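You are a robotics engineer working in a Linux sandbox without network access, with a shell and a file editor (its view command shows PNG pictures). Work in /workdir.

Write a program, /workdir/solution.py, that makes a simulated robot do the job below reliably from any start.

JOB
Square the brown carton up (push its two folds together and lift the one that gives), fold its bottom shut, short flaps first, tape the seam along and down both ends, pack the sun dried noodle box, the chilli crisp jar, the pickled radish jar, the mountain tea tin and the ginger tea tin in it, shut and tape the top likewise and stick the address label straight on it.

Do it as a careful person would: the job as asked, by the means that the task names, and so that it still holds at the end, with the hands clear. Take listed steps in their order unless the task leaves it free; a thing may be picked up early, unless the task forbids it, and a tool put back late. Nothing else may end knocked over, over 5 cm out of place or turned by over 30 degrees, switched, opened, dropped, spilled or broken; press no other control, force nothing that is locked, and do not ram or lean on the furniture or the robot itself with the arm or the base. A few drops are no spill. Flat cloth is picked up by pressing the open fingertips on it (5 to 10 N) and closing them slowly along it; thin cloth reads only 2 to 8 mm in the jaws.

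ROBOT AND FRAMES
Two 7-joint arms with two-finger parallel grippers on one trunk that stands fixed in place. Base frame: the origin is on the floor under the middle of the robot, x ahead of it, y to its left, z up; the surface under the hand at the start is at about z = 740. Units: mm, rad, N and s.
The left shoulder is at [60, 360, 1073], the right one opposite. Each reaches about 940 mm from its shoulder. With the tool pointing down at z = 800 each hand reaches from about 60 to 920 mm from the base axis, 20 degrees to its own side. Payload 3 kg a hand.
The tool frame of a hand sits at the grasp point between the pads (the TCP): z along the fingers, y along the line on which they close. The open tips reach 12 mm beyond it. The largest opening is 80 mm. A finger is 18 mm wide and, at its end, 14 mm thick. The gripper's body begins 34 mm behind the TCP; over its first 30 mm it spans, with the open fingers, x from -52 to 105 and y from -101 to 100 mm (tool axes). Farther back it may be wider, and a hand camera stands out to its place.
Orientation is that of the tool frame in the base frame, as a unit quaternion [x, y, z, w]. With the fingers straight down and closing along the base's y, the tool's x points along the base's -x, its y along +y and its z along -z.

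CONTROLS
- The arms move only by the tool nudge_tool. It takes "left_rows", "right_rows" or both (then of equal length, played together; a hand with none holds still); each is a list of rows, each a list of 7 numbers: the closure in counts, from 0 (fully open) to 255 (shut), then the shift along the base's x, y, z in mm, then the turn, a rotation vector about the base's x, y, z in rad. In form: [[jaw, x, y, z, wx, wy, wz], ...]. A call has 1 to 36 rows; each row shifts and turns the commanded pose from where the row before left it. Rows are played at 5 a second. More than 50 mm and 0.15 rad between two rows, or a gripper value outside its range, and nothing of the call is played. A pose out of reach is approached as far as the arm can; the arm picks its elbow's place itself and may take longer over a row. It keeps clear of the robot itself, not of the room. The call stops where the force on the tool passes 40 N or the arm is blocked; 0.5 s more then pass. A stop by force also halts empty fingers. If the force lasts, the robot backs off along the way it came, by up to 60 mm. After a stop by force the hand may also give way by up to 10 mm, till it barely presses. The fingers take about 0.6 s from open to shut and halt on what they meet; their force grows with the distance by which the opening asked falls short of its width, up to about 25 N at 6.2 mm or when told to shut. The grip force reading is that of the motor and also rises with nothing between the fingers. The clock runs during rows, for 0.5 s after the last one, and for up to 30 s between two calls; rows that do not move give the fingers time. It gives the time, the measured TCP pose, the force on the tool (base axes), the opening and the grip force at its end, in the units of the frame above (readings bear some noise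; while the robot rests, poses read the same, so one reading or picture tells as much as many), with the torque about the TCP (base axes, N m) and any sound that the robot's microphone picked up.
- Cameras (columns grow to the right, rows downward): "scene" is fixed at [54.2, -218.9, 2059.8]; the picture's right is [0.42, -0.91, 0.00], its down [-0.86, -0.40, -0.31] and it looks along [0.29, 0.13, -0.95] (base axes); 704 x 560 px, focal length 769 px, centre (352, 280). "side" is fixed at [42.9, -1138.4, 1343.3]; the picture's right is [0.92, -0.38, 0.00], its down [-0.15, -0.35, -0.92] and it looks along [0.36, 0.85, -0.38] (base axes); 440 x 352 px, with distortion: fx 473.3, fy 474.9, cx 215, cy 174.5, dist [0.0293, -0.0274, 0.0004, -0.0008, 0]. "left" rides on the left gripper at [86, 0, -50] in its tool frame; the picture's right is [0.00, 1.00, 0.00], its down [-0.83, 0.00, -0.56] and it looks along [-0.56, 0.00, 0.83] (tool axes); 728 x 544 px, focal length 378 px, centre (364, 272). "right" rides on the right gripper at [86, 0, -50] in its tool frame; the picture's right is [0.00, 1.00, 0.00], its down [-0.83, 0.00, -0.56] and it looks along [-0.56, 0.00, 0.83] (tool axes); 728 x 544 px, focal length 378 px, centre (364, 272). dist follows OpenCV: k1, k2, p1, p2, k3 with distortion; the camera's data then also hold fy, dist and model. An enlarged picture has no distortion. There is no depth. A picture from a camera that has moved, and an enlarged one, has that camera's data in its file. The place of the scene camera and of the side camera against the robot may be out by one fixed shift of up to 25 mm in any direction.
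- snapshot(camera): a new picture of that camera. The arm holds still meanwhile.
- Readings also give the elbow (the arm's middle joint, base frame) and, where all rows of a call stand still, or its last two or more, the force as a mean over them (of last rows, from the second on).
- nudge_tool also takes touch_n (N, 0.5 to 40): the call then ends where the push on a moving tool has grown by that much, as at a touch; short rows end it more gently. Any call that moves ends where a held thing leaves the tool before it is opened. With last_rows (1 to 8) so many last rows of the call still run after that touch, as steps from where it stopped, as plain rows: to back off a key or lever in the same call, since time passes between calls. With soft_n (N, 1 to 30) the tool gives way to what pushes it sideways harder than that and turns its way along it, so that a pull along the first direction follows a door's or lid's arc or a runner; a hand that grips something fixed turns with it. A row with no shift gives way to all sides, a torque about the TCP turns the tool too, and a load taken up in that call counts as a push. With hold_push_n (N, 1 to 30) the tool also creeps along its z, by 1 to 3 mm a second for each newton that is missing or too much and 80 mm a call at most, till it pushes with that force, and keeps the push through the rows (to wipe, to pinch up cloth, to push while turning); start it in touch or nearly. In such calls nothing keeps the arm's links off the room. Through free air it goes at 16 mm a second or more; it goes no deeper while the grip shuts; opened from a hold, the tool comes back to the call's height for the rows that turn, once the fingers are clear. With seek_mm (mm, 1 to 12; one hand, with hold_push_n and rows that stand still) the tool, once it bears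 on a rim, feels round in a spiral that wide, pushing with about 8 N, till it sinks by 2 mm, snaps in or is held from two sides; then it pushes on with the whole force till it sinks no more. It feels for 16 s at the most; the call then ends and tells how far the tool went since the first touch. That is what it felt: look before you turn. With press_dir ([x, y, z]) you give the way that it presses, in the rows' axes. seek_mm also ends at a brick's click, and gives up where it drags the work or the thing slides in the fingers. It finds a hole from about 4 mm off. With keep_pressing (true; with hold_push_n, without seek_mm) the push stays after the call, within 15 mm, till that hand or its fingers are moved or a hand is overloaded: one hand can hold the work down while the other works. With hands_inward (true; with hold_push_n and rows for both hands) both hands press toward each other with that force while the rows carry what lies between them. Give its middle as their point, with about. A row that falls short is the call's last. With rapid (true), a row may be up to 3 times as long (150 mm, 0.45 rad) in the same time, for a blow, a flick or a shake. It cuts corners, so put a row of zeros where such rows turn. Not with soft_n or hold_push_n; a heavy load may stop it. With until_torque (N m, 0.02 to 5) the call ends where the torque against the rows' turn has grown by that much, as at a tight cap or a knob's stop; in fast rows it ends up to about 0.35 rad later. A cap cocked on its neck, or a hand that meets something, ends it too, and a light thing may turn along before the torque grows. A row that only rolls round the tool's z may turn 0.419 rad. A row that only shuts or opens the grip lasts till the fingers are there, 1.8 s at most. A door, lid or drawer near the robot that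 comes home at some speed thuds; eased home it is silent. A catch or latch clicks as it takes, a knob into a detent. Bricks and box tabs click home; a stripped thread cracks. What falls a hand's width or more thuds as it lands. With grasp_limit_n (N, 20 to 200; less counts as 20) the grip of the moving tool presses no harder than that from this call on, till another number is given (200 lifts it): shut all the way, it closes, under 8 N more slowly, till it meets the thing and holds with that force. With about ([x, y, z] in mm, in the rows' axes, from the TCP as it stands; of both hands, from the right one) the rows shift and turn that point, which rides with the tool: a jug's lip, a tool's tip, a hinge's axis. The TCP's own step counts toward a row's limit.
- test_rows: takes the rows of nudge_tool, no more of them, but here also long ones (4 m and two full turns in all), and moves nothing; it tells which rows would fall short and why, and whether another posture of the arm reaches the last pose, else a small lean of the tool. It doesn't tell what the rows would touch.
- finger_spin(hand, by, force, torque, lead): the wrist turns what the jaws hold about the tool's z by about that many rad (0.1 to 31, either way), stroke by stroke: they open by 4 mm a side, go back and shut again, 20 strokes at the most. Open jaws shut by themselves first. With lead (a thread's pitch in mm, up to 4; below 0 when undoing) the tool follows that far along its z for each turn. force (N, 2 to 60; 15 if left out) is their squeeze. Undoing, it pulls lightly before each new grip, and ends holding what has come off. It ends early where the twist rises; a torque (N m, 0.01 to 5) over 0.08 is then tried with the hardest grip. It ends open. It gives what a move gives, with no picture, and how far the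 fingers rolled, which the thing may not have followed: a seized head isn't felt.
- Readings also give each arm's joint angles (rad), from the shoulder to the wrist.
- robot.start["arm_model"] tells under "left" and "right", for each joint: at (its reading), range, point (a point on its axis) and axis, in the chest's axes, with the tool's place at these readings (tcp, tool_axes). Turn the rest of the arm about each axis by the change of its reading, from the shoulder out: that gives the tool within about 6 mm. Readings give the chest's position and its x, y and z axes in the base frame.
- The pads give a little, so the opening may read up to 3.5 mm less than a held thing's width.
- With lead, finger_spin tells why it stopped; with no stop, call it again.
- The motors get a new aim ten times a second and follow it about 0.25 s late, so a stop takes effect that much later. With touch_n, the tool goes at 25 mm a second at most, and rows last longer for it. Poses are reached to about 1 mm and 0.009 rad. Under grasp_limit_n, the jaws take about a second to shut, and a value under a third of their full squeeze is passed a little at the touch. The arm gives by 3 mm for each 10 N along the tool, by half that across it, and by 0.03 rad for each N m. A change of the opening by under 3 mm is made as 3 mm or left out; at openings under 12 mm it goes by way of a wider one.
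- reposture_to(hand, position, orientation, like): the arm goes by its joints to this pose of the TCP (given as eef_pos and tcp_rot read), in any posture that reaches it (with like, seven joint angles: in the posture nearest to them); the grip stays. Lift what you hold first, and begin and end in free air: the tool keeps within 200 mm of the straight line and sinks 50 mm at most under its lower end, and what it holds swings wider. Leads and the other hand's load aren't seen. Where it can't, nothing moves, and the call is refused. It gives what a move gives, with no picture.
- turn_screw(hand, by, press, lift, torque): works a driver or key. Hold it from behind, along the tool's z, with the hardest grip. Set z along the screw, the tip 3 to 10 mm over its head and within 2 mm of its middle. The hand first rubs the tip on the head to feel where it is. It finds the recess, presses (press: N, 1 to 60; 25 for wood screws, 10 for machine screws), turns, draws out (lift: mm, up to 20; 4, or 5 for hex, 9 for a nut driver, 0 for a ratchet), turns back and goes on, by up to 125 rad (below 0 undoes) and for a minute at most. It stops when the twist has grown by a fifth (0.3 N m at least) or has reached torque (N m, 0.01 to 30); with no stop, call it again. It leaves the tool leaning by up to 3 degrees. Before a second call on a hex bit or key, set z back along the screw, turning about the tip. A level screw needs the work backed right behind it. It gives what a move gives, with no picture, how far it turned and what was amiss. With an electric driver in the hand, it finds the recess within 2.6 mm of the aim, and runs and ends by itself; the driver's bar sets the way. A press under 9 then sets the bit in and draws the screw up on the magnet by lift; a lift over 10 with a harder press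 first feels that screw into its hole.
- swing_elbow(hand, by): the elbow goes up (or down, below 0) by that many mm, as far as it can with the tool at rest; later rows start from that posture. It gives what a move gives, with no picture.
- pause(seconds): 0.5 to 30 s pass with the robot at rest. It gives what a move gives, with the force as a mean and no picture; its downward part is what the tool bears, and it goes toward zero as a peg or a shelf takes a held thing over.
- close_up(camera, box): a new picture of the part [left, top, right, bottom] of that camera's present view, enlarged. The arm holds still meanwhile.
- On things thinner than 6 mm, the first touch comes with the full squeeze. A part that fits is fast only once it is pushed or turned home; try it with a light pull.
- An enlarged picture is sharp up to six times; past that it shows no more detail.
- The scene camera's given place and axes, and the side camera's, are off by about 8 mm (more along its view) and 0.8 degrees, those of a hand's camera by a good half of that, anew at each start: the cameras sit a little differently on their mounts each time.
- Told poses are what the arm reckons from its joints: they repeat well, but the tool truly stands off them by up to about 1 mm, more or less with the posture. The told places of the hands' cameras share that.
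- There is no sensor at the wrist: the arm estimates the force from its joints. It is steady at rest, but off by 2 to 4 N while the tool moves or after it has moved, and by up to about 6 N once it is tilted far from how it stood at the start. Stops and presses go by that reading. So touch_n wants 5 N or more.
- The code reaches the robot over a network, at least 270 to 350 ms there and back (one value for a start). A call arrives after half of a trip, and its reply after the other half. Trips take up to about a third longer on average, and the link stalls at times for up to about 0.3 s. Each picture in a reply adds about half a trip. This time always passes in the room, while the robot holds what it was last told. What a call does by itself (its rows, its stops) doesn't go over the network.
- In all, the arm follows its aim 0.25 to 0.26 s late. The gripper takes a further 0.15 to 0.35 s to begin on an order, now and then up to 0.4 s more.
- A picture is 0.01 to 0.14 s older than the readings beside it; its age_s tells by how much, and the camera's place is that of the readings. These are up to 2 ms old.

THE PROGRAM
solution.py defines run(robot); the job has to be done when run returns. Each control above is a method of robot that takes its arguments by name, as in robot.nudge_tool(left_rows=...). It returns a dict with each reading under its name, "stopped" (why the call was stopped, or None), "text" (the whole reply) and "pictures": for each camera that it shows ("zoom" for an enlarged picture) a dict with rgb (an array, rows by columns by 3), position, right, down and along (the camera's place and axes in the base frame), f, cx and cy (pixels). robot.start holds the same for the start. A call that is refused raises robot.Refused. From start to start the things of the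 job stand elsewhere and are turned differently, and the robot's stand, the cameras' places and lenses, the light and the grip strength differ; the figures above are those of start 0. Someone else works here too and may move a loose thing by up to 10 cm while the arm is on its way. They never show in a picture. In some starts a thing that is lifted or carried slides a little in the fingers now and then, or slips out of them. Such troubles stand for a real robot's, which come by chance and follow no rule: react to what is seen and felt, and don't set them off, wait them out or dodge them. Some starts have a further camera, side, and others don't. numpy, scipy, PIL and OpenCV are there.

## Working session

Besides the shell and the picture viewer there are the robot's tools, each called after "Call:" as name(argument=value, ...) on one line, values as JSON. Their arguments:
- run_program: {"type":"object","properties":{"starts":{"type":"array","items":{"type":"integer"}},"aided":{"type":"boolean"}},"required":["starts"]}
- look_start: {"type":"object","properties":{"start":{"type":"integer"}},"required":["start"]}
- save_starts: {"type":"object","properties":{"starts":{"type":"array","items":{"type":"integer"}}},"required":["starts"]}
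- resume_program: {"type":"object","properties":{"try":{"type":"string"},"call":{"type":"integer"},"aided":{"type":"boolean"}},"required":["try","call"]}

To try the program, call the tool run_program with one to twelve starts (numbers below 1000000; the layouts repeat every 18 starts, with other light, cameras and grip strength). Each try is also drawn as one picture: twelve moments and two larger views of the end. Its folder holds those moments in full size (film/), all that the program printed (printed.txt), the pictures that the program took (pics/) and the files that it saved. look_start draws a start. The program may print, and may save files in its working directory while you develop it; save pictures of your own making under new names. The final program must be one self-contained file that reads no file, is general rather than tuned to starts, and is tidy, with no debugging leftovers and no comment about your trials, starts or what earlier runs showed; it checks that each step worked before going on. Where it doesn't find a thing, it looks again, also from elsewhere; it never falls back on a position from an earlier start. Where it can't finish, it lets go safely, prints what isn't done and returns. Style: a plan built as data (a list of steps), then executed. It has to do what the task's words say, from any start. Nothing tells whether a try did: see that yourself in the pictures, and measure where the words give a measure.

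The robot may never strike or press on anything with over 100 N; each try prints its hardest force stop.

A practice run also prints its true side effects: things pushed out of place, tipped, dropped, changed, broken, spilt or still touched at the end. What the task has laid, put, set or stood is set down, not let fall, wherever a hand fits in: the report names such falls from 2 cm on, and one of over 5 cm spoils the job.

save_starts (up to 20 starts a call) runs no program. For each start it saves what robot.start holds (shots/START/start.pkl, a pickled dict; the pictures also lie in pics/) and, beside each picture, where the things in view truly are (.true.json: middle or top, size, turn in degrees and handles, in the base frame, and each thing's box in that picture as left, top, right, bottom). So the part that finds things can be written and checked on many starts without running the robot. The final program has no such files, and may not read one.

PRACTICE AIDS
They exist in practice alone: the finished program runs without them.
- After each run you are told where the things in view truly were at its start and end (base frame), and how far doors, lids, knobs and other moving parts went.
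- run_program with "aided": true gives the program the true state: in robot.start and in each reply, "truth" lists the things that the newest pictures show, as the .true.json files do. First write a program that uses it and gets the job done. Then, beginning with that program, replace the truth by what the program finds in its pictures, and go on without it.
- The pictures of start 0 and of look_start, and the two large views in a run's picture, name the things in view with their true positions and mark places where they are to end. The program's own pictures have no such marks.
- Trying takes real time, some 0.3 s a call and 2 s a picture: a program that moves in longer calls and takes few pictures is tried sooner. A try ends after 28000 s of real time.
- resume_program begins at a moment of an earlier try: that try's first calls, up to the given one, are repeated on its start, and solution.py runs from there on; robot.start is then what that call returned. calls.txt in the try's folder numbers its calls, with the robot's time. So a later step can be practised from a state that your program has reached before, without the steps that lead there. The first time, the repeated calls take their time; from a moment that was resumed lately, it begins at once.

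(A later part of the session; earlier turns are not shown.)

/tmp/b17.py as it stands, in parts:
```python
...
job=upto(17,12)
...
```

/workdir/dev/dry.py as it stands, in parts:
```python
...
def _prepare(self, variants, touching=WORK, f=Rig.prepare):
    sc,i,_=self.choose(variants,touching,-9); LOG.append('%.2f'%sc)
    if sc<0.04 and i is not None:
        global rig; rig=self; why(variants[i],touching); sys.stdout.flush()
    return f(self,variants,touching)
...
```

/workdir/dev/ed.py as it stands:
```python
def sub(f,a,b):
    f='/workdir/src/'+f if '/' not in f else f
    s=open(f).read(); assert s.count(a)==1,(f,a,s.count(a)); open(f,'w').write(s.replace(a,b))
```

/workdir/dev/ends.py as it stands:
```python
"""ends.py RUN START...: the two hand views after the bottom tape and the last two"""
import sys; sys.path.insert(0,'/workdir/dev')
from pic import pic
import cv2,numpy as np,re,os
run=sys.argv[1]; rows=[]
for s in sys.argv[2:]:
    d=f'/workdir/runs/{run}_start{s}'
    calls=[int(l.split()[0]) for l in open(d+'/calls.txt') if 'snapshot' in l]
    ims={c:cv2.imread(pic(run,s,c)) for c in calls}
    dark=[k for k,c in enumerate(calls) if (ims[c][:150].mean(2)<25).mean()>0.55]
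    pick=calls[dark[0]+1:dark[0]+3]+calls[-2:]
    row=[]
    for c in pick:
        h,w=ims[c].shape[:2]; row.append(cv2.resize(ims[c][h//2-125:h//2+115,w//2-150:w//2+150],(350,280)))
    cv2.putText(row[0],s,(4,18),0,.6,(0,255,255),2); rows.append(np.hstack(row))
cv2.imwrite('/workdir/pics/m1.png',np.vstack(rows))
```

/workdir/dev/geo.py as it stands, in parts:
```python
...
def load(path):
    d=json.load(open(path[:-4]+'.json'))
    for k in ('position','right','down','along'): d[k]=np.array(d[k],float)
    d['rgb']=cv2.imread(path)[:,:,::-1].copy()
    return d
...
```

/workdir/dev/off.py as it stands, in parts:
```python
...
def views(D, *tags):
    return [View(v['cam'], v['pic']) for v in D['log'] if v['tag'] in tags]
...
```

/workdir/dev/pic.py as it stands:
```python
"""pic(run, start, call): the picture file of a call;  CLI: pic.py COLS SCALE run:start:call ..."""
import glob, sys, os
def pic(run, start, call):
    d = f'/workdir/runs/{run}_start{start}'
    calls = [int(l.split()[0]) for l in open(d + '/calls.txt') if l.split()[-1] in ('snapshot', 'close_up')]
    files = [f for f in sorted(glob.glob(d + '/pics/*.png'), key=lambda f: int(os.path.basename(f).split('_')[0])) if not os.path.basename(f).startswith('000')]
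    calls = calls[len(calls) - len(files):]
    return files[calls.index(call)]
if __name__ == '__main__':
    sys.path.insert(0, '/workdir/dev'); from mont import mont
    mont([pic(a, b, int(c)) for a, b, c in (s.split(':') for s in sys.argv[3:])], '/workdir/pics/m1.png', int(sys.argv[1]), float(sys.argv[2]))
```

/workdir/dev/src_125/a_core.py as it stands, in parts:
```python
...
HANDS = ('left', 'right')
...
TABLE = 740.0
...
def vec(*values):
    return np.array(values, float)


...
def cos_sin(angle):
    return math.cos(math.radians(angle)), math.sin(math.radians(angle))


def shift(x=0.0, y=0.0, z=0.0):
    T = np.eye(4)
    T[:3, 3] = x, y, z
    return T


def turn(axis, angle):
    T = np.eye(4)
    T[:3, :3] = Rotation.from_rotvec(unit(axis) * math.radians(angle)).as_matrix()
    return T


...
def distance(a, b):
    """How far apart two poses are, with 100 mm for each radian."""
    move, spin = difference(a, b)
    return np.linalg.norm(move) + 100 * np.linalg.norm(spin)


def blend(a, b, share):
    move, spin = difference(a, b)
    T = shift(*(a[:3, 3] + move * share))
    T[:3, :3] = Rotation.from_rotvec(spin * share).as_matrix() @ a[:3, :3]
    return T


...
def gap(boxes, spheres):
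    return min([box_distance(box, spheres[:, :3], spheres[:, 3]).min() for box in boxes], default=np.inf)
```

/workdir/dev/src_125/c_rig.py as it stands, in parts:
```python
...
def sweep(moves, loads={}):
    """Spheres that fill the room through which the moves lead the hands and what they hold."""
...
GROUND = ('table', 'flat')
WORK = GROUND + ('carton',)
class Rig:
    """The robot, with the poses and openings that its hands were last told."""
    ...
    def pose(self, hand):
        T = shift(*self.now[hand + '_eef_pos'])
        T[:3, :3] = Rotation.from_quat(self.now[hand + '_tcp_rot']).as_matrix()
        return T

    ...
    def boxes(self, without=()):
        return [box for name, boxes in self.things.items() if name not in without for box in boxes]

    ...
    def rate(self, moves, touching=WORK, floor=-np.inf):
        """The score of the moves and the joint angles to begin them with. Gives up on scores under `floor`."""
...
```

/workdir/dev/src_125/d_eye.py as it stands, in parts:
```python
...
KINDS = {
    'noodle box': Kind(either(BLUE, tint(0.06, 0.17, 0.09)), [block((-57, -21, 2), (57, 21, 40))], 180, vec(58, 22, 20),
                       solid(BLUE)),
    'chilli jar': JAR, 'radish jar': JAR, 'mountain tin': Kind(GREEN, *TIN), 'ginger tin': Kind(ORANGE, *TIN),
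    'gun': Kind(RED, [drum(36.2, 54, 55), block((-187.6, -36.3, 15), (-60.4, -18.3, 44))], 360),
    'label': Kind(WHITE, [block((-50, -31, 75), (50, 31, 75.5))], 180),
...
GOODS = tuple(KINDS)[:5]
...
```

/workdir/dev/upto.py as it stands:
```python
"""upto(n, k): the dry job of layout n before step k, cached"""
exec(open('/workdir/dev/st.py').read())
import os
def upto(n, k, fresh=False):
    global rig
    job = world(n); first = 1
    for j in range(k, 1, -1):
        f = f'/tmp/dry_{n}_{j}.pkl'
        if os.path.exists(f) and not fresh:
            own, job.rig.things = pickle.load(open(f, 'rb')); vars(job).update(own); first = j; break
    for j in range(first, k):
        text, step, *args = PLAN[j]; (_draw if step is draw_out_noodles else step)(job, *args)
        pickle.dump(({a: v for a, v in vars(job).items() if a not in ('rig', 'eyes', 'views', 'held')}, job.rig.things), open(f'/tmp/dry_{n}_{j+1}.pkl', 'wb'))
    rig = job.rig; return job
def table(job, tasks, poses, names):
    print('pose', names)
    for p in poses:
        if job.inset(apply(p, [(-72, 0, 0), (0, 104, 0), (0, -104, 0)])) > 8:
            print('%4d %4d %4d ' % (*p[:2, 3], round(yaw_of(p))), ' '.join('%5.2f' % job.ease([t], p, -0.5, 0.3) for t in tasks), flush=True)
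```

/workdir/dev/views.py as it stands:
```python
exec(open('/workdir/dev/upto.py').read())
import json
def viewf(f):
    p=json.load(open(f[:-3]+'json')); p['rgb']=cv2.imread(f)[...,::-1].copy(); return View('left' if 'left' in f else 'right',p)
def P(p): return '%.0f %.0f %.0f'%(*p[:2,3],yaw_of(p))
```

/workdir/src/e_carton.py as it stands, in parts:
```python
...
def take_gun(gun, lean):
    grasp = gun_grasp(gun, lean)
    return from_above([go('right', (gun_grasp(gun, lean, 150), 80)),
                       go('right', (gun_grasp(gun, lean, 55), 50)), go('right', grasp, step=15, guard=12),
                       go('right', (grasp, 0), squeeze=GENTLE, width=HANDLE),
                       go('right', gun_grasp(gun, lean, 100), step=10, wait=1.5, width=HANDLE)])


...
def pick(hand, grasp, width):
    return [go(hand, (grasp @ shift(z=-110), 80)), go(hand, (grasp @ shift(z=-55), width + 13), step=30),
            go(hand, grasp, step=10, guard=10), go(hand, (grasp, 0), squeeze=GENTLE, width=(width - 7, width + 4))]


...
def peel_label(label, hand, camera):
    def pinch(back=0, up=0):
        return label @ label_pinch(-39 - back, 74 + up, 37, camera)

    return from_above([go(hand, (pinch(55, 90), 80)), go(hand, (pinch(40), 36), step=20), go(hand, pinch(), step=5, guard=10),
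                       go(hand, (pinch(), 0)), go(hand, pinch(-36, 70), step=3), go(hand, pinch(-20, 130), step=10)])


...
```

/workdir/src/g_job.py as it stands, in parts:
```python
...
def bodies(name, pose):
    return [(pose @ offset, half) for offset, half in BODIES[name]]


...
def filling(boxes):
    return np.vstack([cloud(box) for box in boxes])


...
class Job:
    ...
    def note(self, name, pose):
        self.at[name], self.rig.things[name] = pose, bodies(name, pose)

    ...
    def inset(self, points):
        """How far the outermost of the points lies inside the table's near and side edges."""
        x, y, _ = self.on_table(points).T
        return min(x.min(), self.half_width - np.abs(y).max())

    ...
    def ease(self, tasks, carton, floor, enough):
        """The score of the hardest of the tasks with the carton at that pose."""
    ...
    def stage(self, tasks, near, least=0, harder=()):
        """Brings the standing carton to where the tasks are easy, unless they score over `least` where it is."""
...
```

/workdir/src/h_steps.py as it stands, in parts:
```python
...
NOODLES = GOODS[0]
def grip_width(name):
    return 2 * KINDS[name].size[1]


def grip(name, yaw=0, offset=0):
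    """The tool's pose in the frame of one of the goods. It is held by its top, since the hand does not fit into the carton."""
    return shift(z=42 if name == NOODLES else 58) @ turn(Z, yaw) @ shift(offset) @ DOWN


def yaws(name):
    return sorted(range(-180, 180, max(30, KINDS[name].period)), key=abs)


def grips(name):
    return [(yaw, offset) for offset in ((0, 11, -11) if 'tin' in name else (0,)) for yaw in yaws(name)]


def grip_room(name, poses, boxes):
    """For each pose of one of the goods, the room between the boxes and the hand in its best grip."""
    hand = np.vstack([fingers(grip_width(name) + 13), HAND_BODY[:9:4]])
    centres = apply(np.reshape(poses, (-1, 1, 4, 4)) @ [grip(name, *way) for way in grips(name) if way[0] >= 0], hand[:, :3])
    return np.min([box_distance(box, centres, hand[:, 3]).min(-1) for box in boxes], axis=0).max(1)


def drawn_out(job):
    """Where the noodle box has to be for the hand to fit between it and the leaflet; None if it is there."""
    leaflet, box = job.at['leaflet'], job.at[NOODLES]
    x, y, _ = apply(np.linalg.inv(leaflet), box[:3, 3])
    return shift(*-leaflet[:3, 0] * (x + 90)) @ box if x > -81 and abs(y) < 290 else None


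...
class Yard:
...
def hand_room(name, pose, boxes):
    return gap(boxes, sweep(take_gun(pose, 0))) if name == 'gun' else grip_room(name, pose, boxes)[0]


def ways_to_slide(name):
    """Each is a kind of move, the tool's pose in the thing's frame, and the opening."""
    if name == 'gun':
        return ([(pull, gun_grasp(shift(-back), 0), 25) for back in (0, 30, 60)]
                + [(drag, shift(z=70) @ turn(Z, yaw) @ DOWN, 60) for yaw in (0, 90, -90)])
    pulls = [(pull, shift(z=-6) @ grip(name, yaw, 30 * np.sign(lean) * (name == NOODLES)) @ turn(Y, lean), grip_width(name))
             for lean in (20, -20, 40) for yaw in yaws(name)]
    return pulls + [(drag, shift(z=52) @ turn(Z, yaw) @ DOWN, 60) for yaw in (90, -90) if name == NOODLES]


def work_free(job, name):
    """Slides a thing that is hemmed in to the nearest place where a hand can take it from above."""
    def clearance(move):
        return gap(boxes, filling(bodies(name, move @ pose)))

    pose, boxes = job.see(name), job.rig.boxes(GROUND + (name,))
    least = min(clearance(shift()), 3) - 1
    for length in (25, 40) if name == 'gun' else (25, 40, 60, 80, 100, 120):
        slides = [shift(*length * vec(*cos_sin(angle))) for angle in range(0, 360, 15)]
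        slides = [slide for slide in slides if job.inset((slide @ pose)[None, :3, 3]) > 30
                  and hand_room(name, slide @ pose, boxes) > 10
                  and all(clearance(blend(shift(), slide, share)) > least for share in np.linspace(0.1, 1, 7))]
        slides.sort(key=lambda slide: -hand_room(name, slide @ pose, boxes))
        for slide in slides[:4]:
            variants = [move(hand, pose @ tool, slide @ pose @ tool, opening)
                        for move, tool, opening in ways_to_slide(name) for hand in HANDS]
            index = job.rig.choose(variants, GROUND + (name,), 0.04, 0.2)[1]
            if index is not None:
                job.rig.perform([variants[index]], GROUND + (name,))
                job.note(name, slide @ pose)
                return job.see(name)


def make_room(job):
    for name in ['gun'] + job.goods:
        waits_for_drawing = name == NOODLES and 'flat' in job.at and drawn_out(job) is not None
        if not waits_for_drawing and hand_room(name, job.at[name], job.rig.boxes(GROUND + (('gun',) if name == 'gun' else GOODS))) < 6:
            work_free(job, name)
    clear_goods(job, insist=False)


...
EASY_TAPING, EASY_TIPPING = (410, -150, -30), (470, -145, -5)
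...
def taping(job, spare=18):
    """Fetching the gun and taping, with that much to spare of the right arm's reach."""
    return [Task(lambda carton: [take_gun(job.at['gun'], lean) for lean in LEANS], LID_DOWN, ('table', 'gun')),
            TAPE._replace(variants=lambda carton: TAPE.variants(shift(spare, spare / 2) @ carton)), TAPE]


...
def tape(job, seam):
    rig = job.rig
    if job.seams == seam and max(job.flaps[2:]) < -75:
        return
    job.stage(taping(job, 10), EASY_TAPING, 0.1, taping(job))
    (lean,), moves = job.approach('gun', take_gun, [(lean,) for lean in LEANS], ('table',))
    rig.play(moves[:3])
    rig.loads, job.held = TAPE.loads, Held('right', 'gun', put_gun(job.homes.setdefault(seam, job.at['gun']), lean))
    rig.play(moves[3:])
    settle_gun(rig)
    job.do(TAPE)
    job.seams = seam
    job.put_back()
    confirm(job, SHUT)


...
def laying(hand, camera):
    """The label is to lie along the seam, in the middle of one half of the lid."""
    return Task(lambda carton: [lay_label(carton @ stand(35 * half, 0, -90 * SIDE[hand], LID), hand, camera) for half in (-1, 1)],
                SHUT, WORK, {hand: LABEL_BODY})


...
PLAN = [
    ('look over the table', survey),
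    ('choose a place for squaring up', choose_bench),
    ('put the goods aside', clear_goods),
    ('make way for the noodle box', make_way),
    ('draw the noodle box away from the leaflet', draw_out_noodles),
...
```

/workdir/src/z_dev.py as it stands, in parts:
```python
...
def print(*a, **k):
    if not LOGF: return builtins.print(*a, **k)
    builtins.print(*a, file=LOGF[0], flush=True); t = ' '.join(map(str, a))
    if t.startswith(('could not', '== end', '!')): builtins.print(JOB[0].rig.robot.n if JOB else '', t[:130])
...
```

```bash
cd /workdir; cat > /tmp/e5.py <<'EOF'
exec(open('/workdir/dev/ed.py').read())
sub('h_steps.py', """    return gap(boxes, sweep(take_gun(pose, 0))) if name == 'gun' else grip_room(name, pose, boxes)[0]
""", """    \"\"\"The room between the boxes and a hand that comes down to take the thing at that pose.\"\"\"
    if name == 'gun':
        return gap(boxes, sweep(take_gun(pose, 0)))
    return max(gap(boxes, sweep(pick('left', pose @ grip(name, *way), grip_width(name)))) for way in grips(name))
""")
sub('h_steps.py', """    pulls = [(pull, shift(z=-6) @ grip(name, yaw, 30 * np.sign(lean) * (name == NOODLES)) @ turn(Y, lean), grip_width(name))
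             for lean in (20, -20, 40) for yaw in yaws(name)]
""", """    end = 0 if 'jar' in name else KINDS[name].size[0] - 13
    pulls = [(pull, shift(z=-abs(lean) / 7) @ grip(name, yaw, end * np.sign(lean)) @ turn(Y, lean), grip_width(name))
             for lean in (10, -10, 20, -20, 30, 40) for yaw in yaws(name)]
""")
sub('h_steps.py', """                  and hand_room(name, slide @ pose, boxes) > 10
                  and all(clearance(blend(shift(), slide, share)) > least for share in np.linspace(0.1, 1, 7))]
""", """                  and all(clearance(blend(shift(), slide, share)) > least for share in np.linspace(0.1, 1, 7))
                  and hand_room(name, slide @ pose, boxes) > 8]
""")
sub('h_steps.py', """        waits_for_drawing = name == NOODLES and 'flat' in job.at and drawn_out(job) is not None
        if not waits_for_drawing and hand_room(name, job.at[name], job.rig.boxes(GROUND + (('gun',) if name == 'gun' else GOODS))) < 6:
""", """        boxes = job.rig.boxes(GROUND + (GOODS if name in GOODS else (name,)))
        to_be_drawn_out = name == NOODLES and 'flat' in job.at and drawn_out(job) is not None
        if hand_room(name, job.at[name], boxes) < 5 and not to_be_drawn_out:
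""")
EOF
python3 /tmp/e5.py; (OMP_NUM_THREADS=1 python3 /tmp/t6.py b > /tmp/oa.txt 2>&1 &) ; OMP_NUM_THREADS=1 python3 /tmp/t6.py a; cat /tmp/oa.txt
```

```text
== 182
move_good FAIL the arms cannot reach their work ['-9.00'] {'gun': '523 -536 -3', 'noo': '396 -37 -90', 'chi': '493 67 -0', 'rad': '318 46 -0', 'mou': '303 -14 -0', 'gin': '735 56 -0'} 0s
   play left 10 [396.    8.  780.6] z [0.0, -0.17, -0.98]
make_room ok ['0.10'] {'gun': '523 -536 -3', 'noo': '396 23 -90', 'chi': '493 67 -0', 'rad': '318 46 -0', 'mou': '303 -14 -0', 'gin': '735 56 -0'} 1s
   play left 10 [ 423. -216.  917.] z [0.0, 0.0, -1.0]
move_good ok ['0.20'] {'gun': '523 -536 -3', 'noo': '396 23 -90', 'chi': '493 67 -0', 'rad': '318 46 -0', 'mou': '303 -14 -0', 'gin': '735 56 -0'} 1s
== 187
move_good FAIL the arms cannot reach their work ['-9.00'] {'gun': '535 -382 4', 'gin': '555 138 -72'} 0s
   play left 10 [545.  134.8 792.3] z [0.61, 0.2, -0.77]
make_room ok ['0.15'] {'gun': '535 -382 4', 'gin': '531 132 -72'} 2s
   play left 10 [ 385.9 -150.5  933. ] z [0.0, 0.0, -1.0]
move_good ok ['0.45'] {'gun': '535 -382 4', 'gin': '531 132 -72'} 0s
```

```bash
cd /workdir; cat /tmp/oa.txt; ls -d runs/12[1-4]_start* | while read d; do echo -n "$d:$(ls $d | grep -c state) "; done; cat > dev/fuzz.py <<'EOF'
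exec(open('/workdir/dev/views.py').read())
import io, contextlib
INSIDE=set(); MOVE=[]
def packed(job,name): return name in INSIDE
def move_good(job,name,*d):
    g=_mg(job,name,*d)
    if d[0][1]>TABLE+130: INSIDE.add(name)
    else: NOTE.append('aside '+name[:3])
    return g
Rig.prepare=_prepare.__defaults__[1]; NOTE=[]
_wf=work_free
def work_free(job,name):
    a=job.at[name]; r=_wf(job,name); NOTE.append('free %s %.0f'%(name[:3],distance(a,job.at[name]))); return r
def displace(job,name,rng,lo,hi):
    for _ in range(300):
        p=shift(*rng.uniform(lo,hi)*vec(*cos_sin(rng.uniform(0,360))))@job.at[name]; own=filling(bodies(name,p))
        if job.inset(own[:,:3])>(-20 if name=='gun' else 0)+25*('jar' in name) and gap(job.rig.boxes(('table',name)),own)>6: job.note(name,p); return True
def trial(run,s,k,name,last,seed,lo=30,hi=100):
    job=load(run,s,k); job.note('leaflet',job.at['leaflet']); INSIDE.clear(); NOTE.clear(); old=job.at[name]; t=time.time()
    if not displace(job,name,np.random.default_rng(seed),lo,hi): return
    new=job.at[name]; res='ok'
    for j in range(k,last+1):
        text,step,*a=PLAN[j]; step=_draw if step is draw_out_noodles else step; job.barred=[]
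        for tr in range(3):
            try:
                if tr: make_room(job)
                step(job,*a); break
            except Trouble as e: err=str(e)
        else: res='FAIL %d %s: %s'%(j,text,err[:30]); break
    if res!='ok' or NOTE: print(run,s,k,seed,name,P(old),'>',P(new),'carton',job.carton is not None and P(job.carton),res,NOTE,'%.0fs'%(time.time()-t),flush=True)
    else: print('.',end='',flush=True)
    return job
RUNS=[tuple(map(int,d.split('/')[-2].split('_start'))) for d in sorted(glob.glob('/workdir/runs/12[1-4]_start*/state19.pkl'))]
EOF
cat > /tmp/f1.py <<'EOF'
exec(open('/workdir/dev/fuzz.py').read())
t0=time.time(); rng=np.random.default_rng(int(A[1])); n=0
while time.time()-t0<150:
    run,s=RUNS[rng.integers(len(RUNS))]; i=rng.integers(5); trial(run,s,14+i,GOODS[i],14+i,int(rng.integers(9999))); n+=1
print(n)
EOF
(OMP_NUM_THREADS=1 python3 /tmp/f1.py 1 > /tmp/oa.txt 2>&1 &) ; OMP_NUM_THREADS=1 python3 /tmp/f1.py 2; sleep 4; cat /tmp/oa.txt
```

```text
== 185
('left', (-150, 0)) ['0.31']
== 183
   play right 10 [ 434.5 -454.1  769. ] z [0.0, 0.0, -1.0]
make_room ok ['0.23'] {'gun': '533 -401 1', 'noo': '524 -505 178', 'chi': '392 167 -0', 'rad': '343 130 -0', 'gin': '393 97 90', 'mou': '513 129 -0'} 0s
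   play left 28 [ 374.9 -199.2  963. ] z [0.0, 0.0, -1.0]
   play right 7 [ 458.  -429.5  769.5] z [0.0, 0.0, -1.0]
tape ok ['0.21', '0.36', '0.29', '@418,-144,-38'] {'gun': '533 -401 1', 'noo': '524 -505 178', 'chi': '392 167 -0', 'rad': '343 130 -0', 'gin': '393 97 90', 'mou': '513 129 -0'} 2s
runs/121_start138:28 runs/121_start139:28 runs/121_start140:28 runs/121_start143:28 runs/122_start150:7 runs/122_start152:28 runs/122_start154:28 runs/122_start155:28 runs/123_start159:2 runs/123_start160:2 runs/123_start164:28 runs/123_start168:28 runs/124_start162:28 runs/124_start163:28 runs/124_start165:28 runs/124_start166:28 runs/124_start167:19 runs/124_start169:28 runs/124_start171:28 runs/124_start175:28 ..123 164 14 3348 noodle box 424 28 -90 > 464 -17 -90 carton 422 -204 -1 FAIL 14 pack the noodle box: the arms cannot reach their wo ['free noo 0', 'free noo 0'] 32s
........124 175 18 6829 ginger tin 735 168 0 > 736 75 0 carton 423 -203 -1 FAIL 18 pack the ginger tin: the arms cannot reach their wo ['free gun 40', 'free gin 0', 'free gin 0'] 20s
...124 171 18 7754 ginger tin 341 46 0 > 409 -7 0 carton 421 -214 -1 ok ['free gin 25', 'aside gin'] 3s
..124 162 17 7002 mountain tin 472 115 -180 > 460 50 -180 carton 419 -168 -1 ok ['free gun 25', 'free mou 25'] 1s
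....124 163 16 4065 radish jar 453 46 0 > 466 -19 0 carton 520 -213 7 ok ['free rad 40'] 3s
..121 143 16 4861 radish jar 402 -4 0 > 430 -23 0 carton 516 -214 6 ok ['free rad 25'] 2s
.121 139 18 4443 ginger tin 759 125 -180 > 830 97 -180 carton 415 -246 -7 FAIL 18 pack the ginger tin: the arms cannot reach their wo ['free gun 0', 'free gun 0'] 2s
123 164 14 6924 noodle box 424 28 -90 > 457 -2 -90 carton 422 -204 -1 FAIL 14 pack the noodle box: the arms cannot reach their wo ['free noo 0', 'free noo 0'] 29s
124 163 15 7690 chilli jar 393 56 -60 > 400 -36 -60 carton 520 -211 7 ok ['free chi 25', 'aside chi'] 6s
.122 152 14 5010 noodle box 515 -505 -180 > 466 -476 -180 carton 423 -210 -1 ok ['free gun 0', 'free noo 25'] 2s
.......................121 139 14 340 noodle box 553 -507 -180 > 454 -509 -180 carton 420 -235 -9 ok ['free gun 0', 'free noo 40', 'aside noo'] 22s
57
123 164 16 7550 radish jar 318 48 0 > 360 10 0 carton 422 -207 -1 ok ['free rad 25'] 2s
........124 166 14 3031 noodle box 530 157 0 > 484 154 0 carton 417 -207 -1 ok ['free gun 40', 'aside chi'] 7s
..124 171 15 5022 chilli jar 422 99 0 > 411 22 0 carton 420 -210 -1 ok ['aside gin', 'aside chi'] 6s
..123 164 14 9806 noodle box 424 28 -90 > 382 3 -90 carton 422 -204 -1 FAIL 14 pack the noodle box: the arms cannot reach their wo ['free noo 0', 'free noo 0'] 27s
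......123 164 17 3628 mountain tin 304 -13 -90 > 301 -57 -90 carton 421 -211 -1 ok ['free mou 40'] 2s
...122 154 14 4571 noodle box 383 117 -90 > 363 78 -90 carton 417 -206 -1 ok ['free gun 40', 'aside chi'] 7s
.121 143 16 8043 radish jar 402 -4 0 > 407 -96 0 carton 516 -214 6 FAIL 16 pack the radish jar: the arms cannot reach their wo ['free rad 0', 'free rad 0'] 8s
....124 169 14 6832 noodle box 785 215 0 > 875 189 0 carton 440 -157 -1 FAIL 14 pack the noodle box: the arms cannot reach their wo ['free gun 25'] 1s
.121 143 16 8022 radish jar 402 -4 0 > 433 -37 0 carton 516 -214 6 ok ['free rad 40'] 3s
...........121 140 14 4821 noodle box 385 -503 0 > 442 -489 0 carton 421 -206 -2 ok ['free gun 0', 'free noo 60'] 2s
.....124 171 14 6602 noodle box 423 -506 0 > 466 -489 0 carton 421 -210 -1 ok ['free gun 40', 'free noo 25'] 3s
....123 164 14 1456 noodle box 424 28 -90 > 391 2 -90 carton 422 -204 -1 FAIL 14 pack the noodle box: the arms cannot reach their wo ['free noo 0', 'free noo 0'] 24s
........124 163 14 4311 noodle box 404 -456 90 > 485 -400 90 carton 520 -211 7 ok ['free noo 60', 'aside rad', 'aside noo'] 16s
.124 163 14 8101 noodle box 404 -456 90 > 422 -415 90 carton 520 -211 7 ok ['free noo 25', 'aside rad', 'aside noo'] 18s
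70
```

```bash
cd /workdir; cat > /tmp/e6.py <<'EOF'
exec(open('/workdir/dev/ed.py').read())
sub('h_steps.py', """    for name in ['gun'] + job.goods:
        boxes = job.rig.boxes(GROUND + (GOODS if name in GOODS else (name,)))
""", """    for name in job.goods:
""")
sub('h_steps.py', "hand_room(name, job.at[name], boxes) < 5 and", "hand_room(name, job.at[name], job.rig.boxes(GROUND + GOODS)) < 5 and")
sub('h_steps.py', """    job.stage(taping(job, 10), EASY_TAPING""", """    if hand_room('gun', job.at['gun'], rig.boxes(WORK + ('gun',))) < 5:
        work_free(job, 'gun')
    job.stage(taping(job, 10), EASY_TAPING""")
EOF
python3 /tmp/e6.py
cat > /tmp/f2.py <<'EOF'
exec(open('/workdir/dev/fuzz.py').read())
print([(s%18,round(hand_room('gun',j.at['gun'],j.rig.boxes(WORK+('gun',))))) for r,s in RUNS for j in [load(r,s,10)]])
t0=time.time(); rng=np.random.default_rng(int(A[1])); n=0
while time.time()-t0<240:
    run,s=RUNS[rng.integers(len(RUNS))]; k,name,lo,hi=[(10,'gun',10,40),(10,'gun',30,100),(22,'gun',10,100)][n%3]; trial(run,s,k,name,k,int(rng.integers(9999)),lo,hi); n+=1
print(n)
EOF
cat > /tmp/f3.py <<'EOF'
exec(open('/workdir/dev/fuzz.py').read())
t0=time.time(); rng=np.random.default_rng(int(A[1])); n=0
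while time.time()-t0<240:
    run,s=RUNS[rng.integers(len(RUNS))]; trial(run,s,2,GOODS[rng.integers(5)],6,int(rng.integers(9999))); n+=1
print(n)
EOF
(OMP_NUM_THREADS=1 timeout 300 python3 /tmp/f2.py 1 > /tmp/oa.txt 2>&1 &) ; OMP_NUM_THREADS=1 timeout 300 python3 /tmp/f3.py 2; sleep 4; cat /tmp/oa.txt
```

```text
124 169 2 1092 chilli jar 350 133 0 > 406 129 0 carton 450 -111 0 ok ['aside gin', 'aside mou', 'aside rad', 'aside chi', 'aside noo'] 32s
122 152 2 8141 radish jar 434 46 0 > 405 83 0 carton 435 -145 0 ok ['aside mou', 'aside rad', 'aside chi', 'aside gin', 'aside noo'] 35s
123 164 2 3348 noodle box 628 -190 -88 > 594 -144 -88 carton 416 -273 10 ok ['aside chi', 'aside mou', 'aside gin', 'aside noo'] 30s
124 162 2 7284 ginger tin 442 68 -2 > 410 40 -2 carton 415 -131 0 ok ['aside gin', 'aside rad', 'aside mou', 'aside noo'] 31s
124 175 2 8801 noodle box 631 -59 -90 > 591 -78 -90 carton 445 -128 5 ok ['aside mou', 'aside rad', 'aside gin', 'aside noo'] 20s
121 138 2 2749 radish jar 418 142 0 > 402 90 0 carton 450 -116 -3 ok ['aside rad', 'aside gin', 'aside noo'] 31s
121 143 2 3056 mountain tin 570 29 27 > 530 37 27 carton 514 -245 5 ok ['aside gin', 'aside rad', 'aside chi', 'aside mou', 'aside noo'] 34s
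123 168 2 1500 chilli jar 330 44 0 > 308 2 0 carton 446 -143 0 ok ['aside chi', 'aside mou', 'aside gin', 'aside noo'] 40s
8
[(12, 202), (13, 21), (14, 20), (17, 10), (8, 15), (10, 179), (11, 172), (2, 187), (6, 178), (0, 15), (1, 36), (3, 10), (4, 150), (7, 201), (9, 15), (13, 21)]
...............
```

```bash
cd /workdir; python3 dev/ends.py 125 180 181 184 186 188 189 190 191
```

```text
(no output)
```

View /workdir/pics/m1.png

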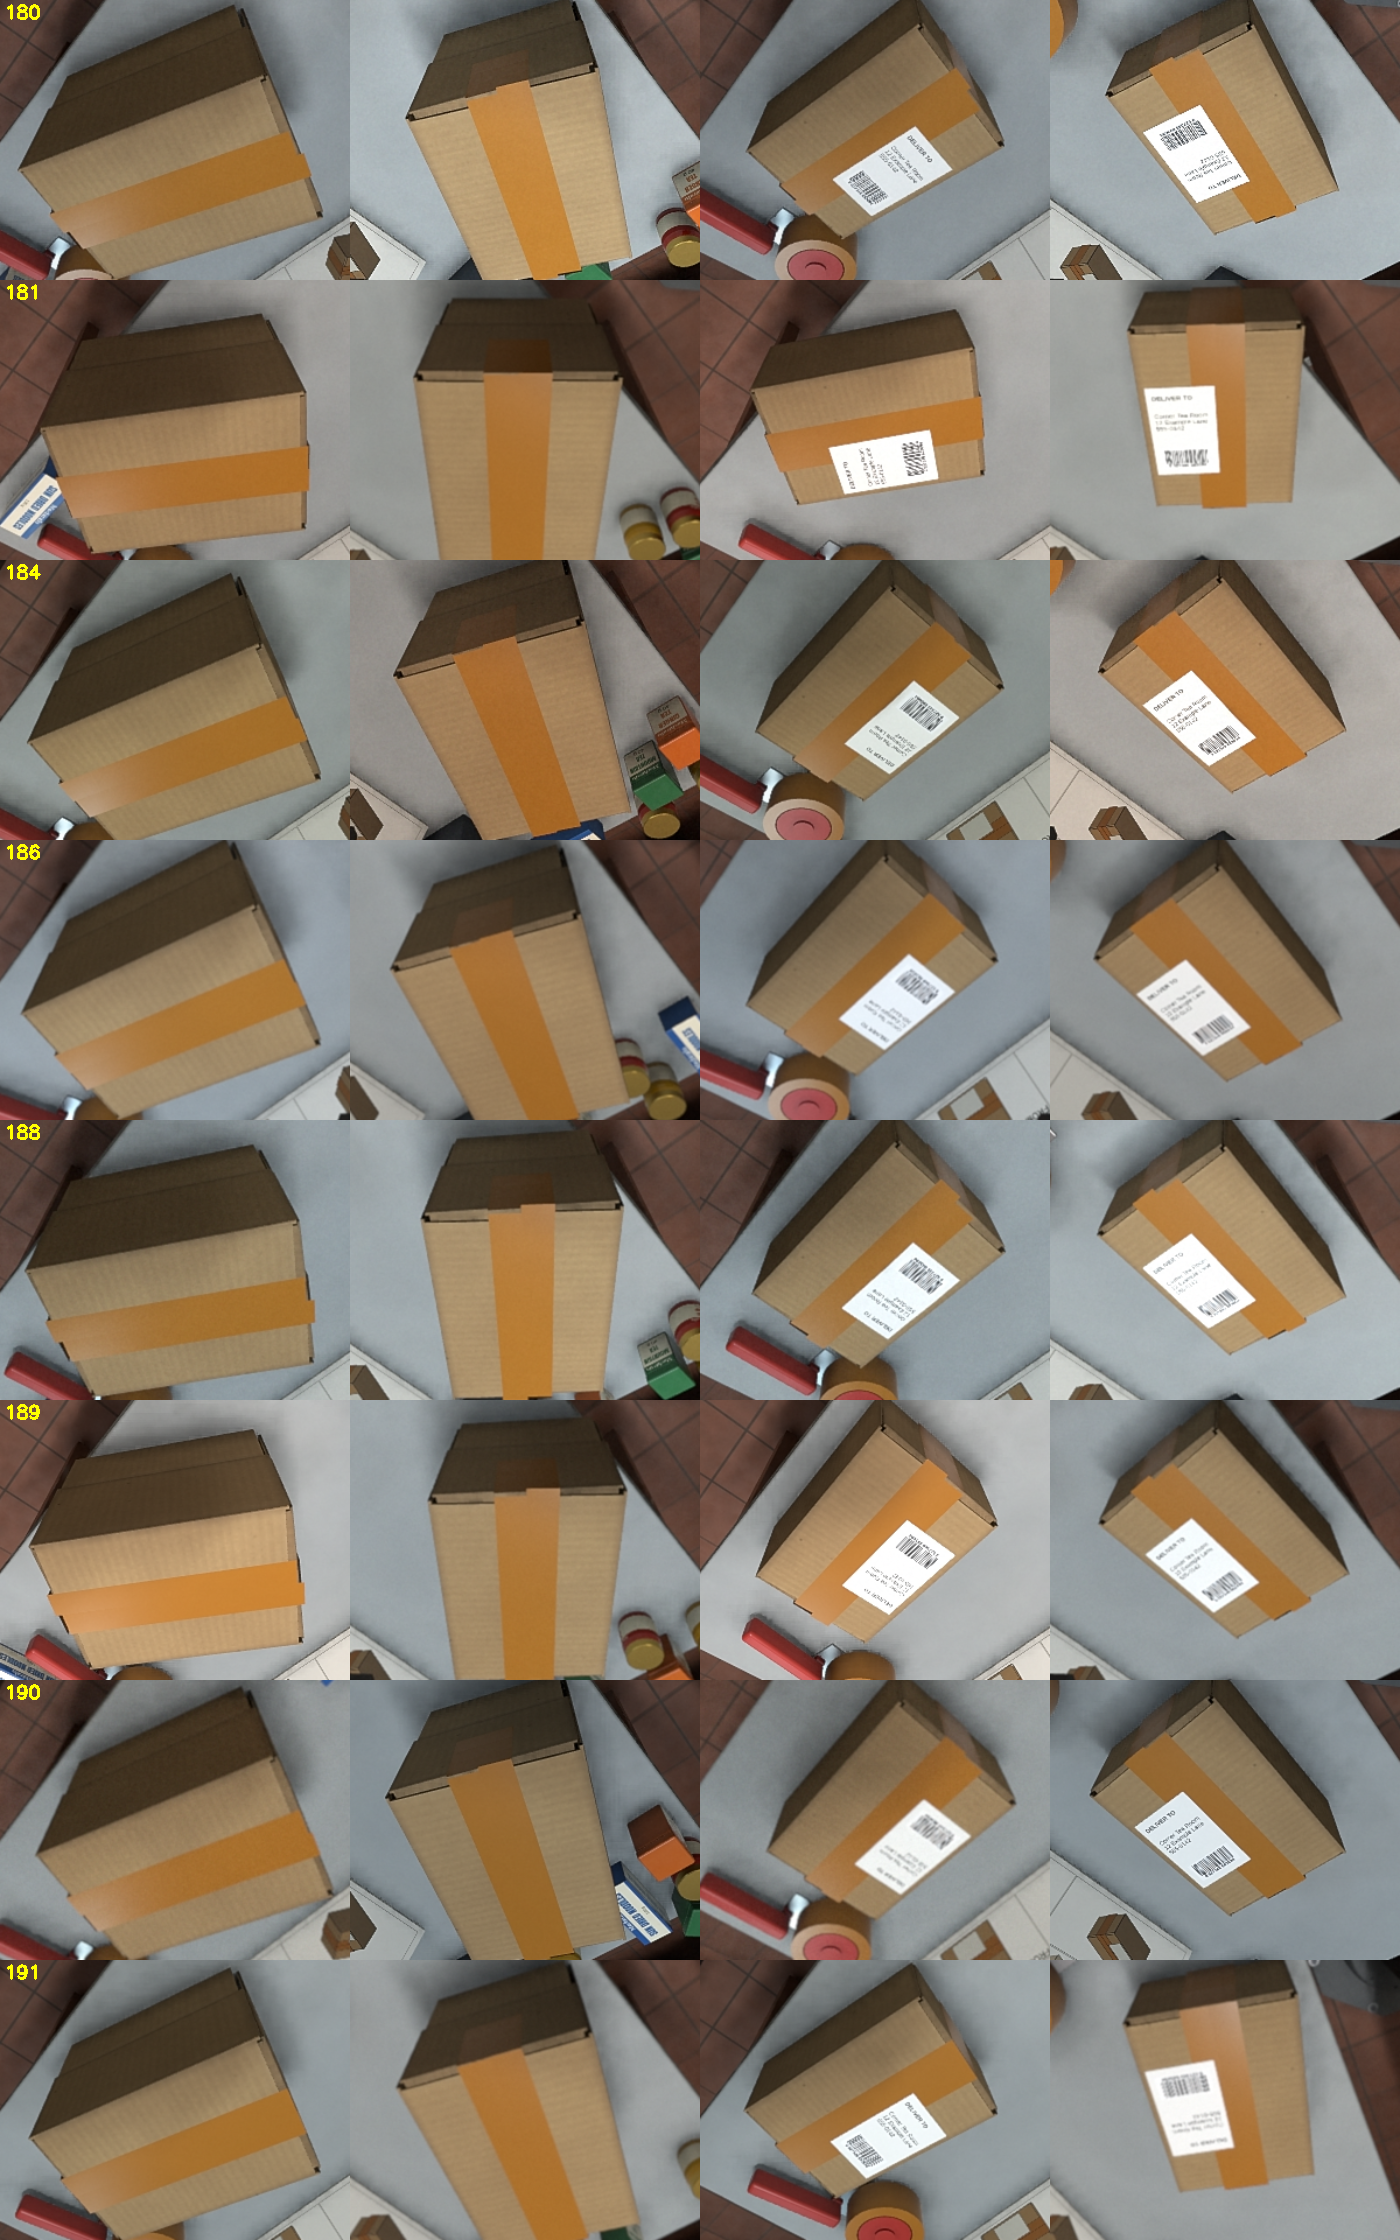

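```bash
cd /workdir; cat /tmp/oa.txt; pkill -f f2.py; cat > /tmp/f4.py <<'EOF'
exec(open('/workdir/dev/fuzz.py').read())
_r=Job.roomiest
def roomiest(s,name,plan,options,touching):
    o,m=_r(s,name,plan,options,touching); OUT.append('%s %.0f/%.2f'%(name[:3],gap(s.rig.boxes(GROUND+(name,)),sweep(m[1:4])),s.rig.rate(m,touching)[0])); return o,m
Job.roomiest=roomiest
for run,s in RUNS[int(A[1])::2]:
    OUT=[]
    for k in (4,14,15,16,17,18,23):
        job=load(run,s,k); job.note('leaflet',job.at['leaflet']); INSIDE.clear(); text,step,*a=PLAN[k]
        try: step(job,*a)
        except Trouble as e: OUT.append('FAIL %d'%k)
    print(s%18,' | '.join(OUT),flush=True)
EOF
(OMP_NUM_THREADS=1 timeout 200 python3 /tmp/f4.py 1 > /tmp/oa.txt 2>&1 &) ; OMP_NUM_THREADS=1 timeout 200 python3 /tmp/f4.py 0; sleep 8; cat /tmp/oa.txt; grep -n "^def square_up" -A32 src/e_carton.py; grep -n "snapshot\|test_rows\|pause" runs/125_start186/calls.txt | sed -n 20,60p | cut -d: -f2 | awk '{printf "%s:%s ",$1,substr($4,1,4)}'
```

```text
[(12, 202), (13, 21), (14, 20), (17, 10), (8, 15), (10, 179), (11, 172), (2, 187), (6, 178), (0, 15), (1, 36), (3, 10), (4, 150), (7, 201), (9, 15), (13, 21)]
...............12 noo 22/0.42 | noo 15/0.32 | chi 41/0.42 | rad 34/0.34 | mou 16/0.35 | gin 20/0.45 | lab 141/0.44
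14 noo 19/0.42 | noo 8/0.14 | chi 28/0.34 | rad 18/0.40 | mou 49/0.57 | gin 24/0.36 | lab 86/0.41
8 noo 16/0.36 | noo 17/0.32 | chi 17/0.34 | rad 16/0.35 | mou 82/0.42 | gin 38/0.55 | lab 87/0.40
11 noo 23/0.51 | noo 10/0.20 | chi 24/0.38 | rad 42/0.23 | mou 18/0.39 | gin 21/0.48 | lab 124/0.59
6 noo 21/0.47 | noo 11/0.23 | chi 18/0.35 | rad 34/0.22 | mou 16/0.35 | gin 30/0.59 | lab 85/0.39
1 noo 15/0.33 | noo 26/0.21 | chi 6/0.10 | rad 14/0.43 | mou 76/0.37 | gin 22/0.50 | lab 122/0.53
4 noo 10/0.20 | noo 20/0.44 | chi 27/0.56 | rad 15/0.14 | mou 34/0.42 | gin 54/0.34 | lab 67/0.46
9 noo 19/0.38 | noo 13/0.24 | chi 36/0.44 | rad 41/0.18 | mou 20/0.45 | gin 35/0.37 | lab 80/0.49
13 noo 20/0.41 | noo 12/0.24 | chi 38/0.31 | rad 23/0.53 | mou 39/0.46 | gin 16/0.33 | lab 146/0.59
17 noo 29/0.64 | noo 10/0.21 | chi 12/0.25 | rad 14/0.34 | mou 15/0.62 | gin 18/0.48 | lab 75/0.60
10 noo 9/0.17 | chi 22/0.33 | rad 23/0.53 | mou 118/0.41 | gin 20/0.45 | lab 106/0.41
2 noo 18/0.39 | noo 7/0.25 | chi 19/0.42 | rad 21/0.33 | mou 17/0.41 | gin 21/0.49 | FAIL 23
0 noo 14/0.21 | noo 15/0.25 | chi 27/0.38 | rad 14/0.30 | mou 16/0.35 | gin 48/0.35 | lab 92/0.55
3 noo 17/0.33 | noo 14/0.31 | chi 16/0.35 | rad 64/0.22 | mou 20/0.46 | gin 35/0.58 | lab 62/0.51
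7 noo 10/0.21 | noo 17/0.38 | chi 28/0.43 | rad 28/0.55 | mou 91/0.51 | gin 16/0.35 | lab 142/0.37
13 noo 20/0.41 | noo 11/0.22 | chi 16/0.35 | rad 20/0.24 | mou 24/0.55 | gin 20/0.45 | lab 70/0.50
34:def square_up(flat):
35-    """The hands push the flat's two folds together and lift the right one; then the right hand hooks over it and
36-    bends the walls well past upright, so that they spring back square. Angles are those of the short walls."""
37-    def left_fold(angle):
38-        return flat @ shift(0, 170 - 100 * (cos_sin(40)[0] - cos_sin(np.clip(angle, 40, 90))[0]))
39-
40-    def right_fold(angle, inward, down):
41-        c, s = cos_sin(angle)
42-        return vec(0, -200 - 140 * c - 4 * s + inward, 4 + 140 * s - down)
43-
44-    def stop(angle, press):
45-        (c, s), tilt = cos_sin(angle), np.interp(angle, (15, 55), (0, 12))
46-        pose = touch((0, 0, np.interp(angle, (30, 60), (2, 5)) + 16 * cos_sin(tilt)[1]), turn(X, -tilt) @ ACROSS, (-8, 0, 12))
47-        knuckles = apply(pose, [(-52, 0, -42), (-52, 0, -80)]) - 4 * Z
48-        return left_fold(angle) @ shift(0, max(4 * s, *(4 - knuckles @ (0, s, c)) / s) - press) @ pose
49-
50-    def prise(hand, stage):
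51-        angle, press = stage[:2]
52-        pose = stop(angle, press) if hand == 'left' else left_fold(angle) @ touch(
53-            right_fold(angle, press, np.interp(angle, (2, 60), (7, 10))), ACROSS, (8, 0, 12))
54-        return shift(z=sum(stage[2:])) @ pose, 0
55-
56-    def hook(angle, inward, down=1):
57-        yaw = np.interp(angle, (15, 30), (-15, 0))                # while it is low, the hand keeps away from the gun
58-        place = right_fold(angle, inward - 8 * abs(cos_sin(yaw)[1]), down - 4)
59-        return left_fold(angle) @ touch(place, turn(Z, yaw) @ turn(X, 15) @ DOWN, (0, -30, -4))
60-
61-    def opening(hand, angle):
62-        press = np.interp(angle, (12, 27), (4, 2))
63-        return stop(angle, press) if hand == 'left' else hook(angle, press, np.interp(angle, (88, 102), (1, 5)))
64-
65-    return from_above([
66-        both(prise, (2, -7, 80)), both(prise, (2, -7, 20)), both(prise, (2, -7), step=5, guard=15), both(prise, (2, 9.5), step=1.5),
154:snap 161:snap 166:snap 185:snap 191:snap 194:test 206:snap 211:snap 218:test 237:snap 242:snap 245:test 258:snap 263:snap 270:test 285:paus 295:snap 300:snap 304:test 318:snap 324:snap 329:test 334:paus 338:test 343:paus 348:snap 354:snap 363:test 385:paus 393:snap 399:snap 404:snap 409:paus 411:snap 413:paus 427:test 452:test 464:snap 470:snap 475:test 489:snap 
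```

```bash
cd /workdir; cat > /tmp/f5.py <<'EOF'
exec(open('/workdir/dev/fuzz.py').read())
job=load(123,164,23)
print(P(job.carton),P(job.at['label']),job.flaps)
for w in [(h,c) for h in HANDS for c in (1,-1)]:
    m=peel_label(job.at['label'],*w); print(w,gap(job.rig.things['carton'],sweep(m[1:4])),job.rig.rate(m,WORK+('label',))[0],job.ease([laying(*w)],job.carton,0,0.3))
rng=np.random.default_rng(1)
for n in range(120):
    run,s=RUNS[rng.integers(len(RUNS))]; k,name,lo,hi=[(10,'gun',10,40),(10,'gun',30,100),(22,'gun',10,100)][n%3]; seed=int(rng.integers(9999))
    job=load(run,s,k+1); old=job.at['gun']; displace(job,'gun',np.random.default_rng(seed),lo,hi)
    e=job.ease(taping(job)[:1],job.carton,-1,0.3)
    if e<0.02:
        g=job.at['gun']; r=hand_room('gun',g,job.rig.boxes(WORK+('gun',))); NOTE.clear()
        if r<5: work_free(job,'gun')
        print(n,s%18,k,P(old),'>',P(g),'ease %.2f room %.0f carton %.0f'%(e,r,hand_room('gun',g,job.rig.things['carton'])),NOTE,'%.2f'%job.ease(taping(job)[:1],job.carton,-1,0.3),flush=True)
EOF
OMP_NUM_THREADS=1 timeout 100 python3 /tmp/f5.py; python3 dev/pic.py 3 0.6 125:186:154 125:186:161 125:186:166 125:186:185 125:186:191 125:186:206
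```

```text
422 -211 0 578 -1 -3 (np.float64(-90.15584456729307), np.float64(-90.20494345935333), np.float64(-91.7171378550502), np.float64(-90.04570196218503))
('left', 1) 59.34444165375233 0.5792744726423334 0.09884174739081064
('left', -1) 1.040514230566984 0.5772876796968947 0.3
('right', 1) 59.34444165375233 0.5952666926953762 0.3
('right', -1) 1.040514230566984 0.595345023118573 0.278160232722911
17 11 22 537 -355 8 > 516 -349 8 ease -0.04 room 187 carton -5 [] -0.04
27 9 10 587 -427 -7 > 568 -427 -7 ease -0.08 room -2 carton 110 ['free gun 25'] 0.30
28 3 10 563 -406 -2 > 651 -423 -2 ease -0.25 room -8 carton 172 ['free gun 25'] 0.30
32 11 22 537 -355 8 > 487 -295 8 ease -0.97 room 158 carton -37 [] -0.97
62 7 22 534 -385 5 > 488 -311 5 ease -0.46 room 156 carton -22 [] -0.46
65 13 22 529 -403 6 > 527 -347 6 ease -0.33 room 178 carton -14 [] -0.33
70 9 10 587 -427 -7 > 533 -439 -7 ease -0.35 room -12 carton 104 ['free gun 25'] 0.20
81 8 10 558 -403 -2 > 561 -421 -2 ease -0.19 room -6 carton 102 ['free gun 25'] 0.30
89 4 22 484 -434 -2 > 505 -366 -2 ease -0.44 room 170 carton -15 [] -0.44
```

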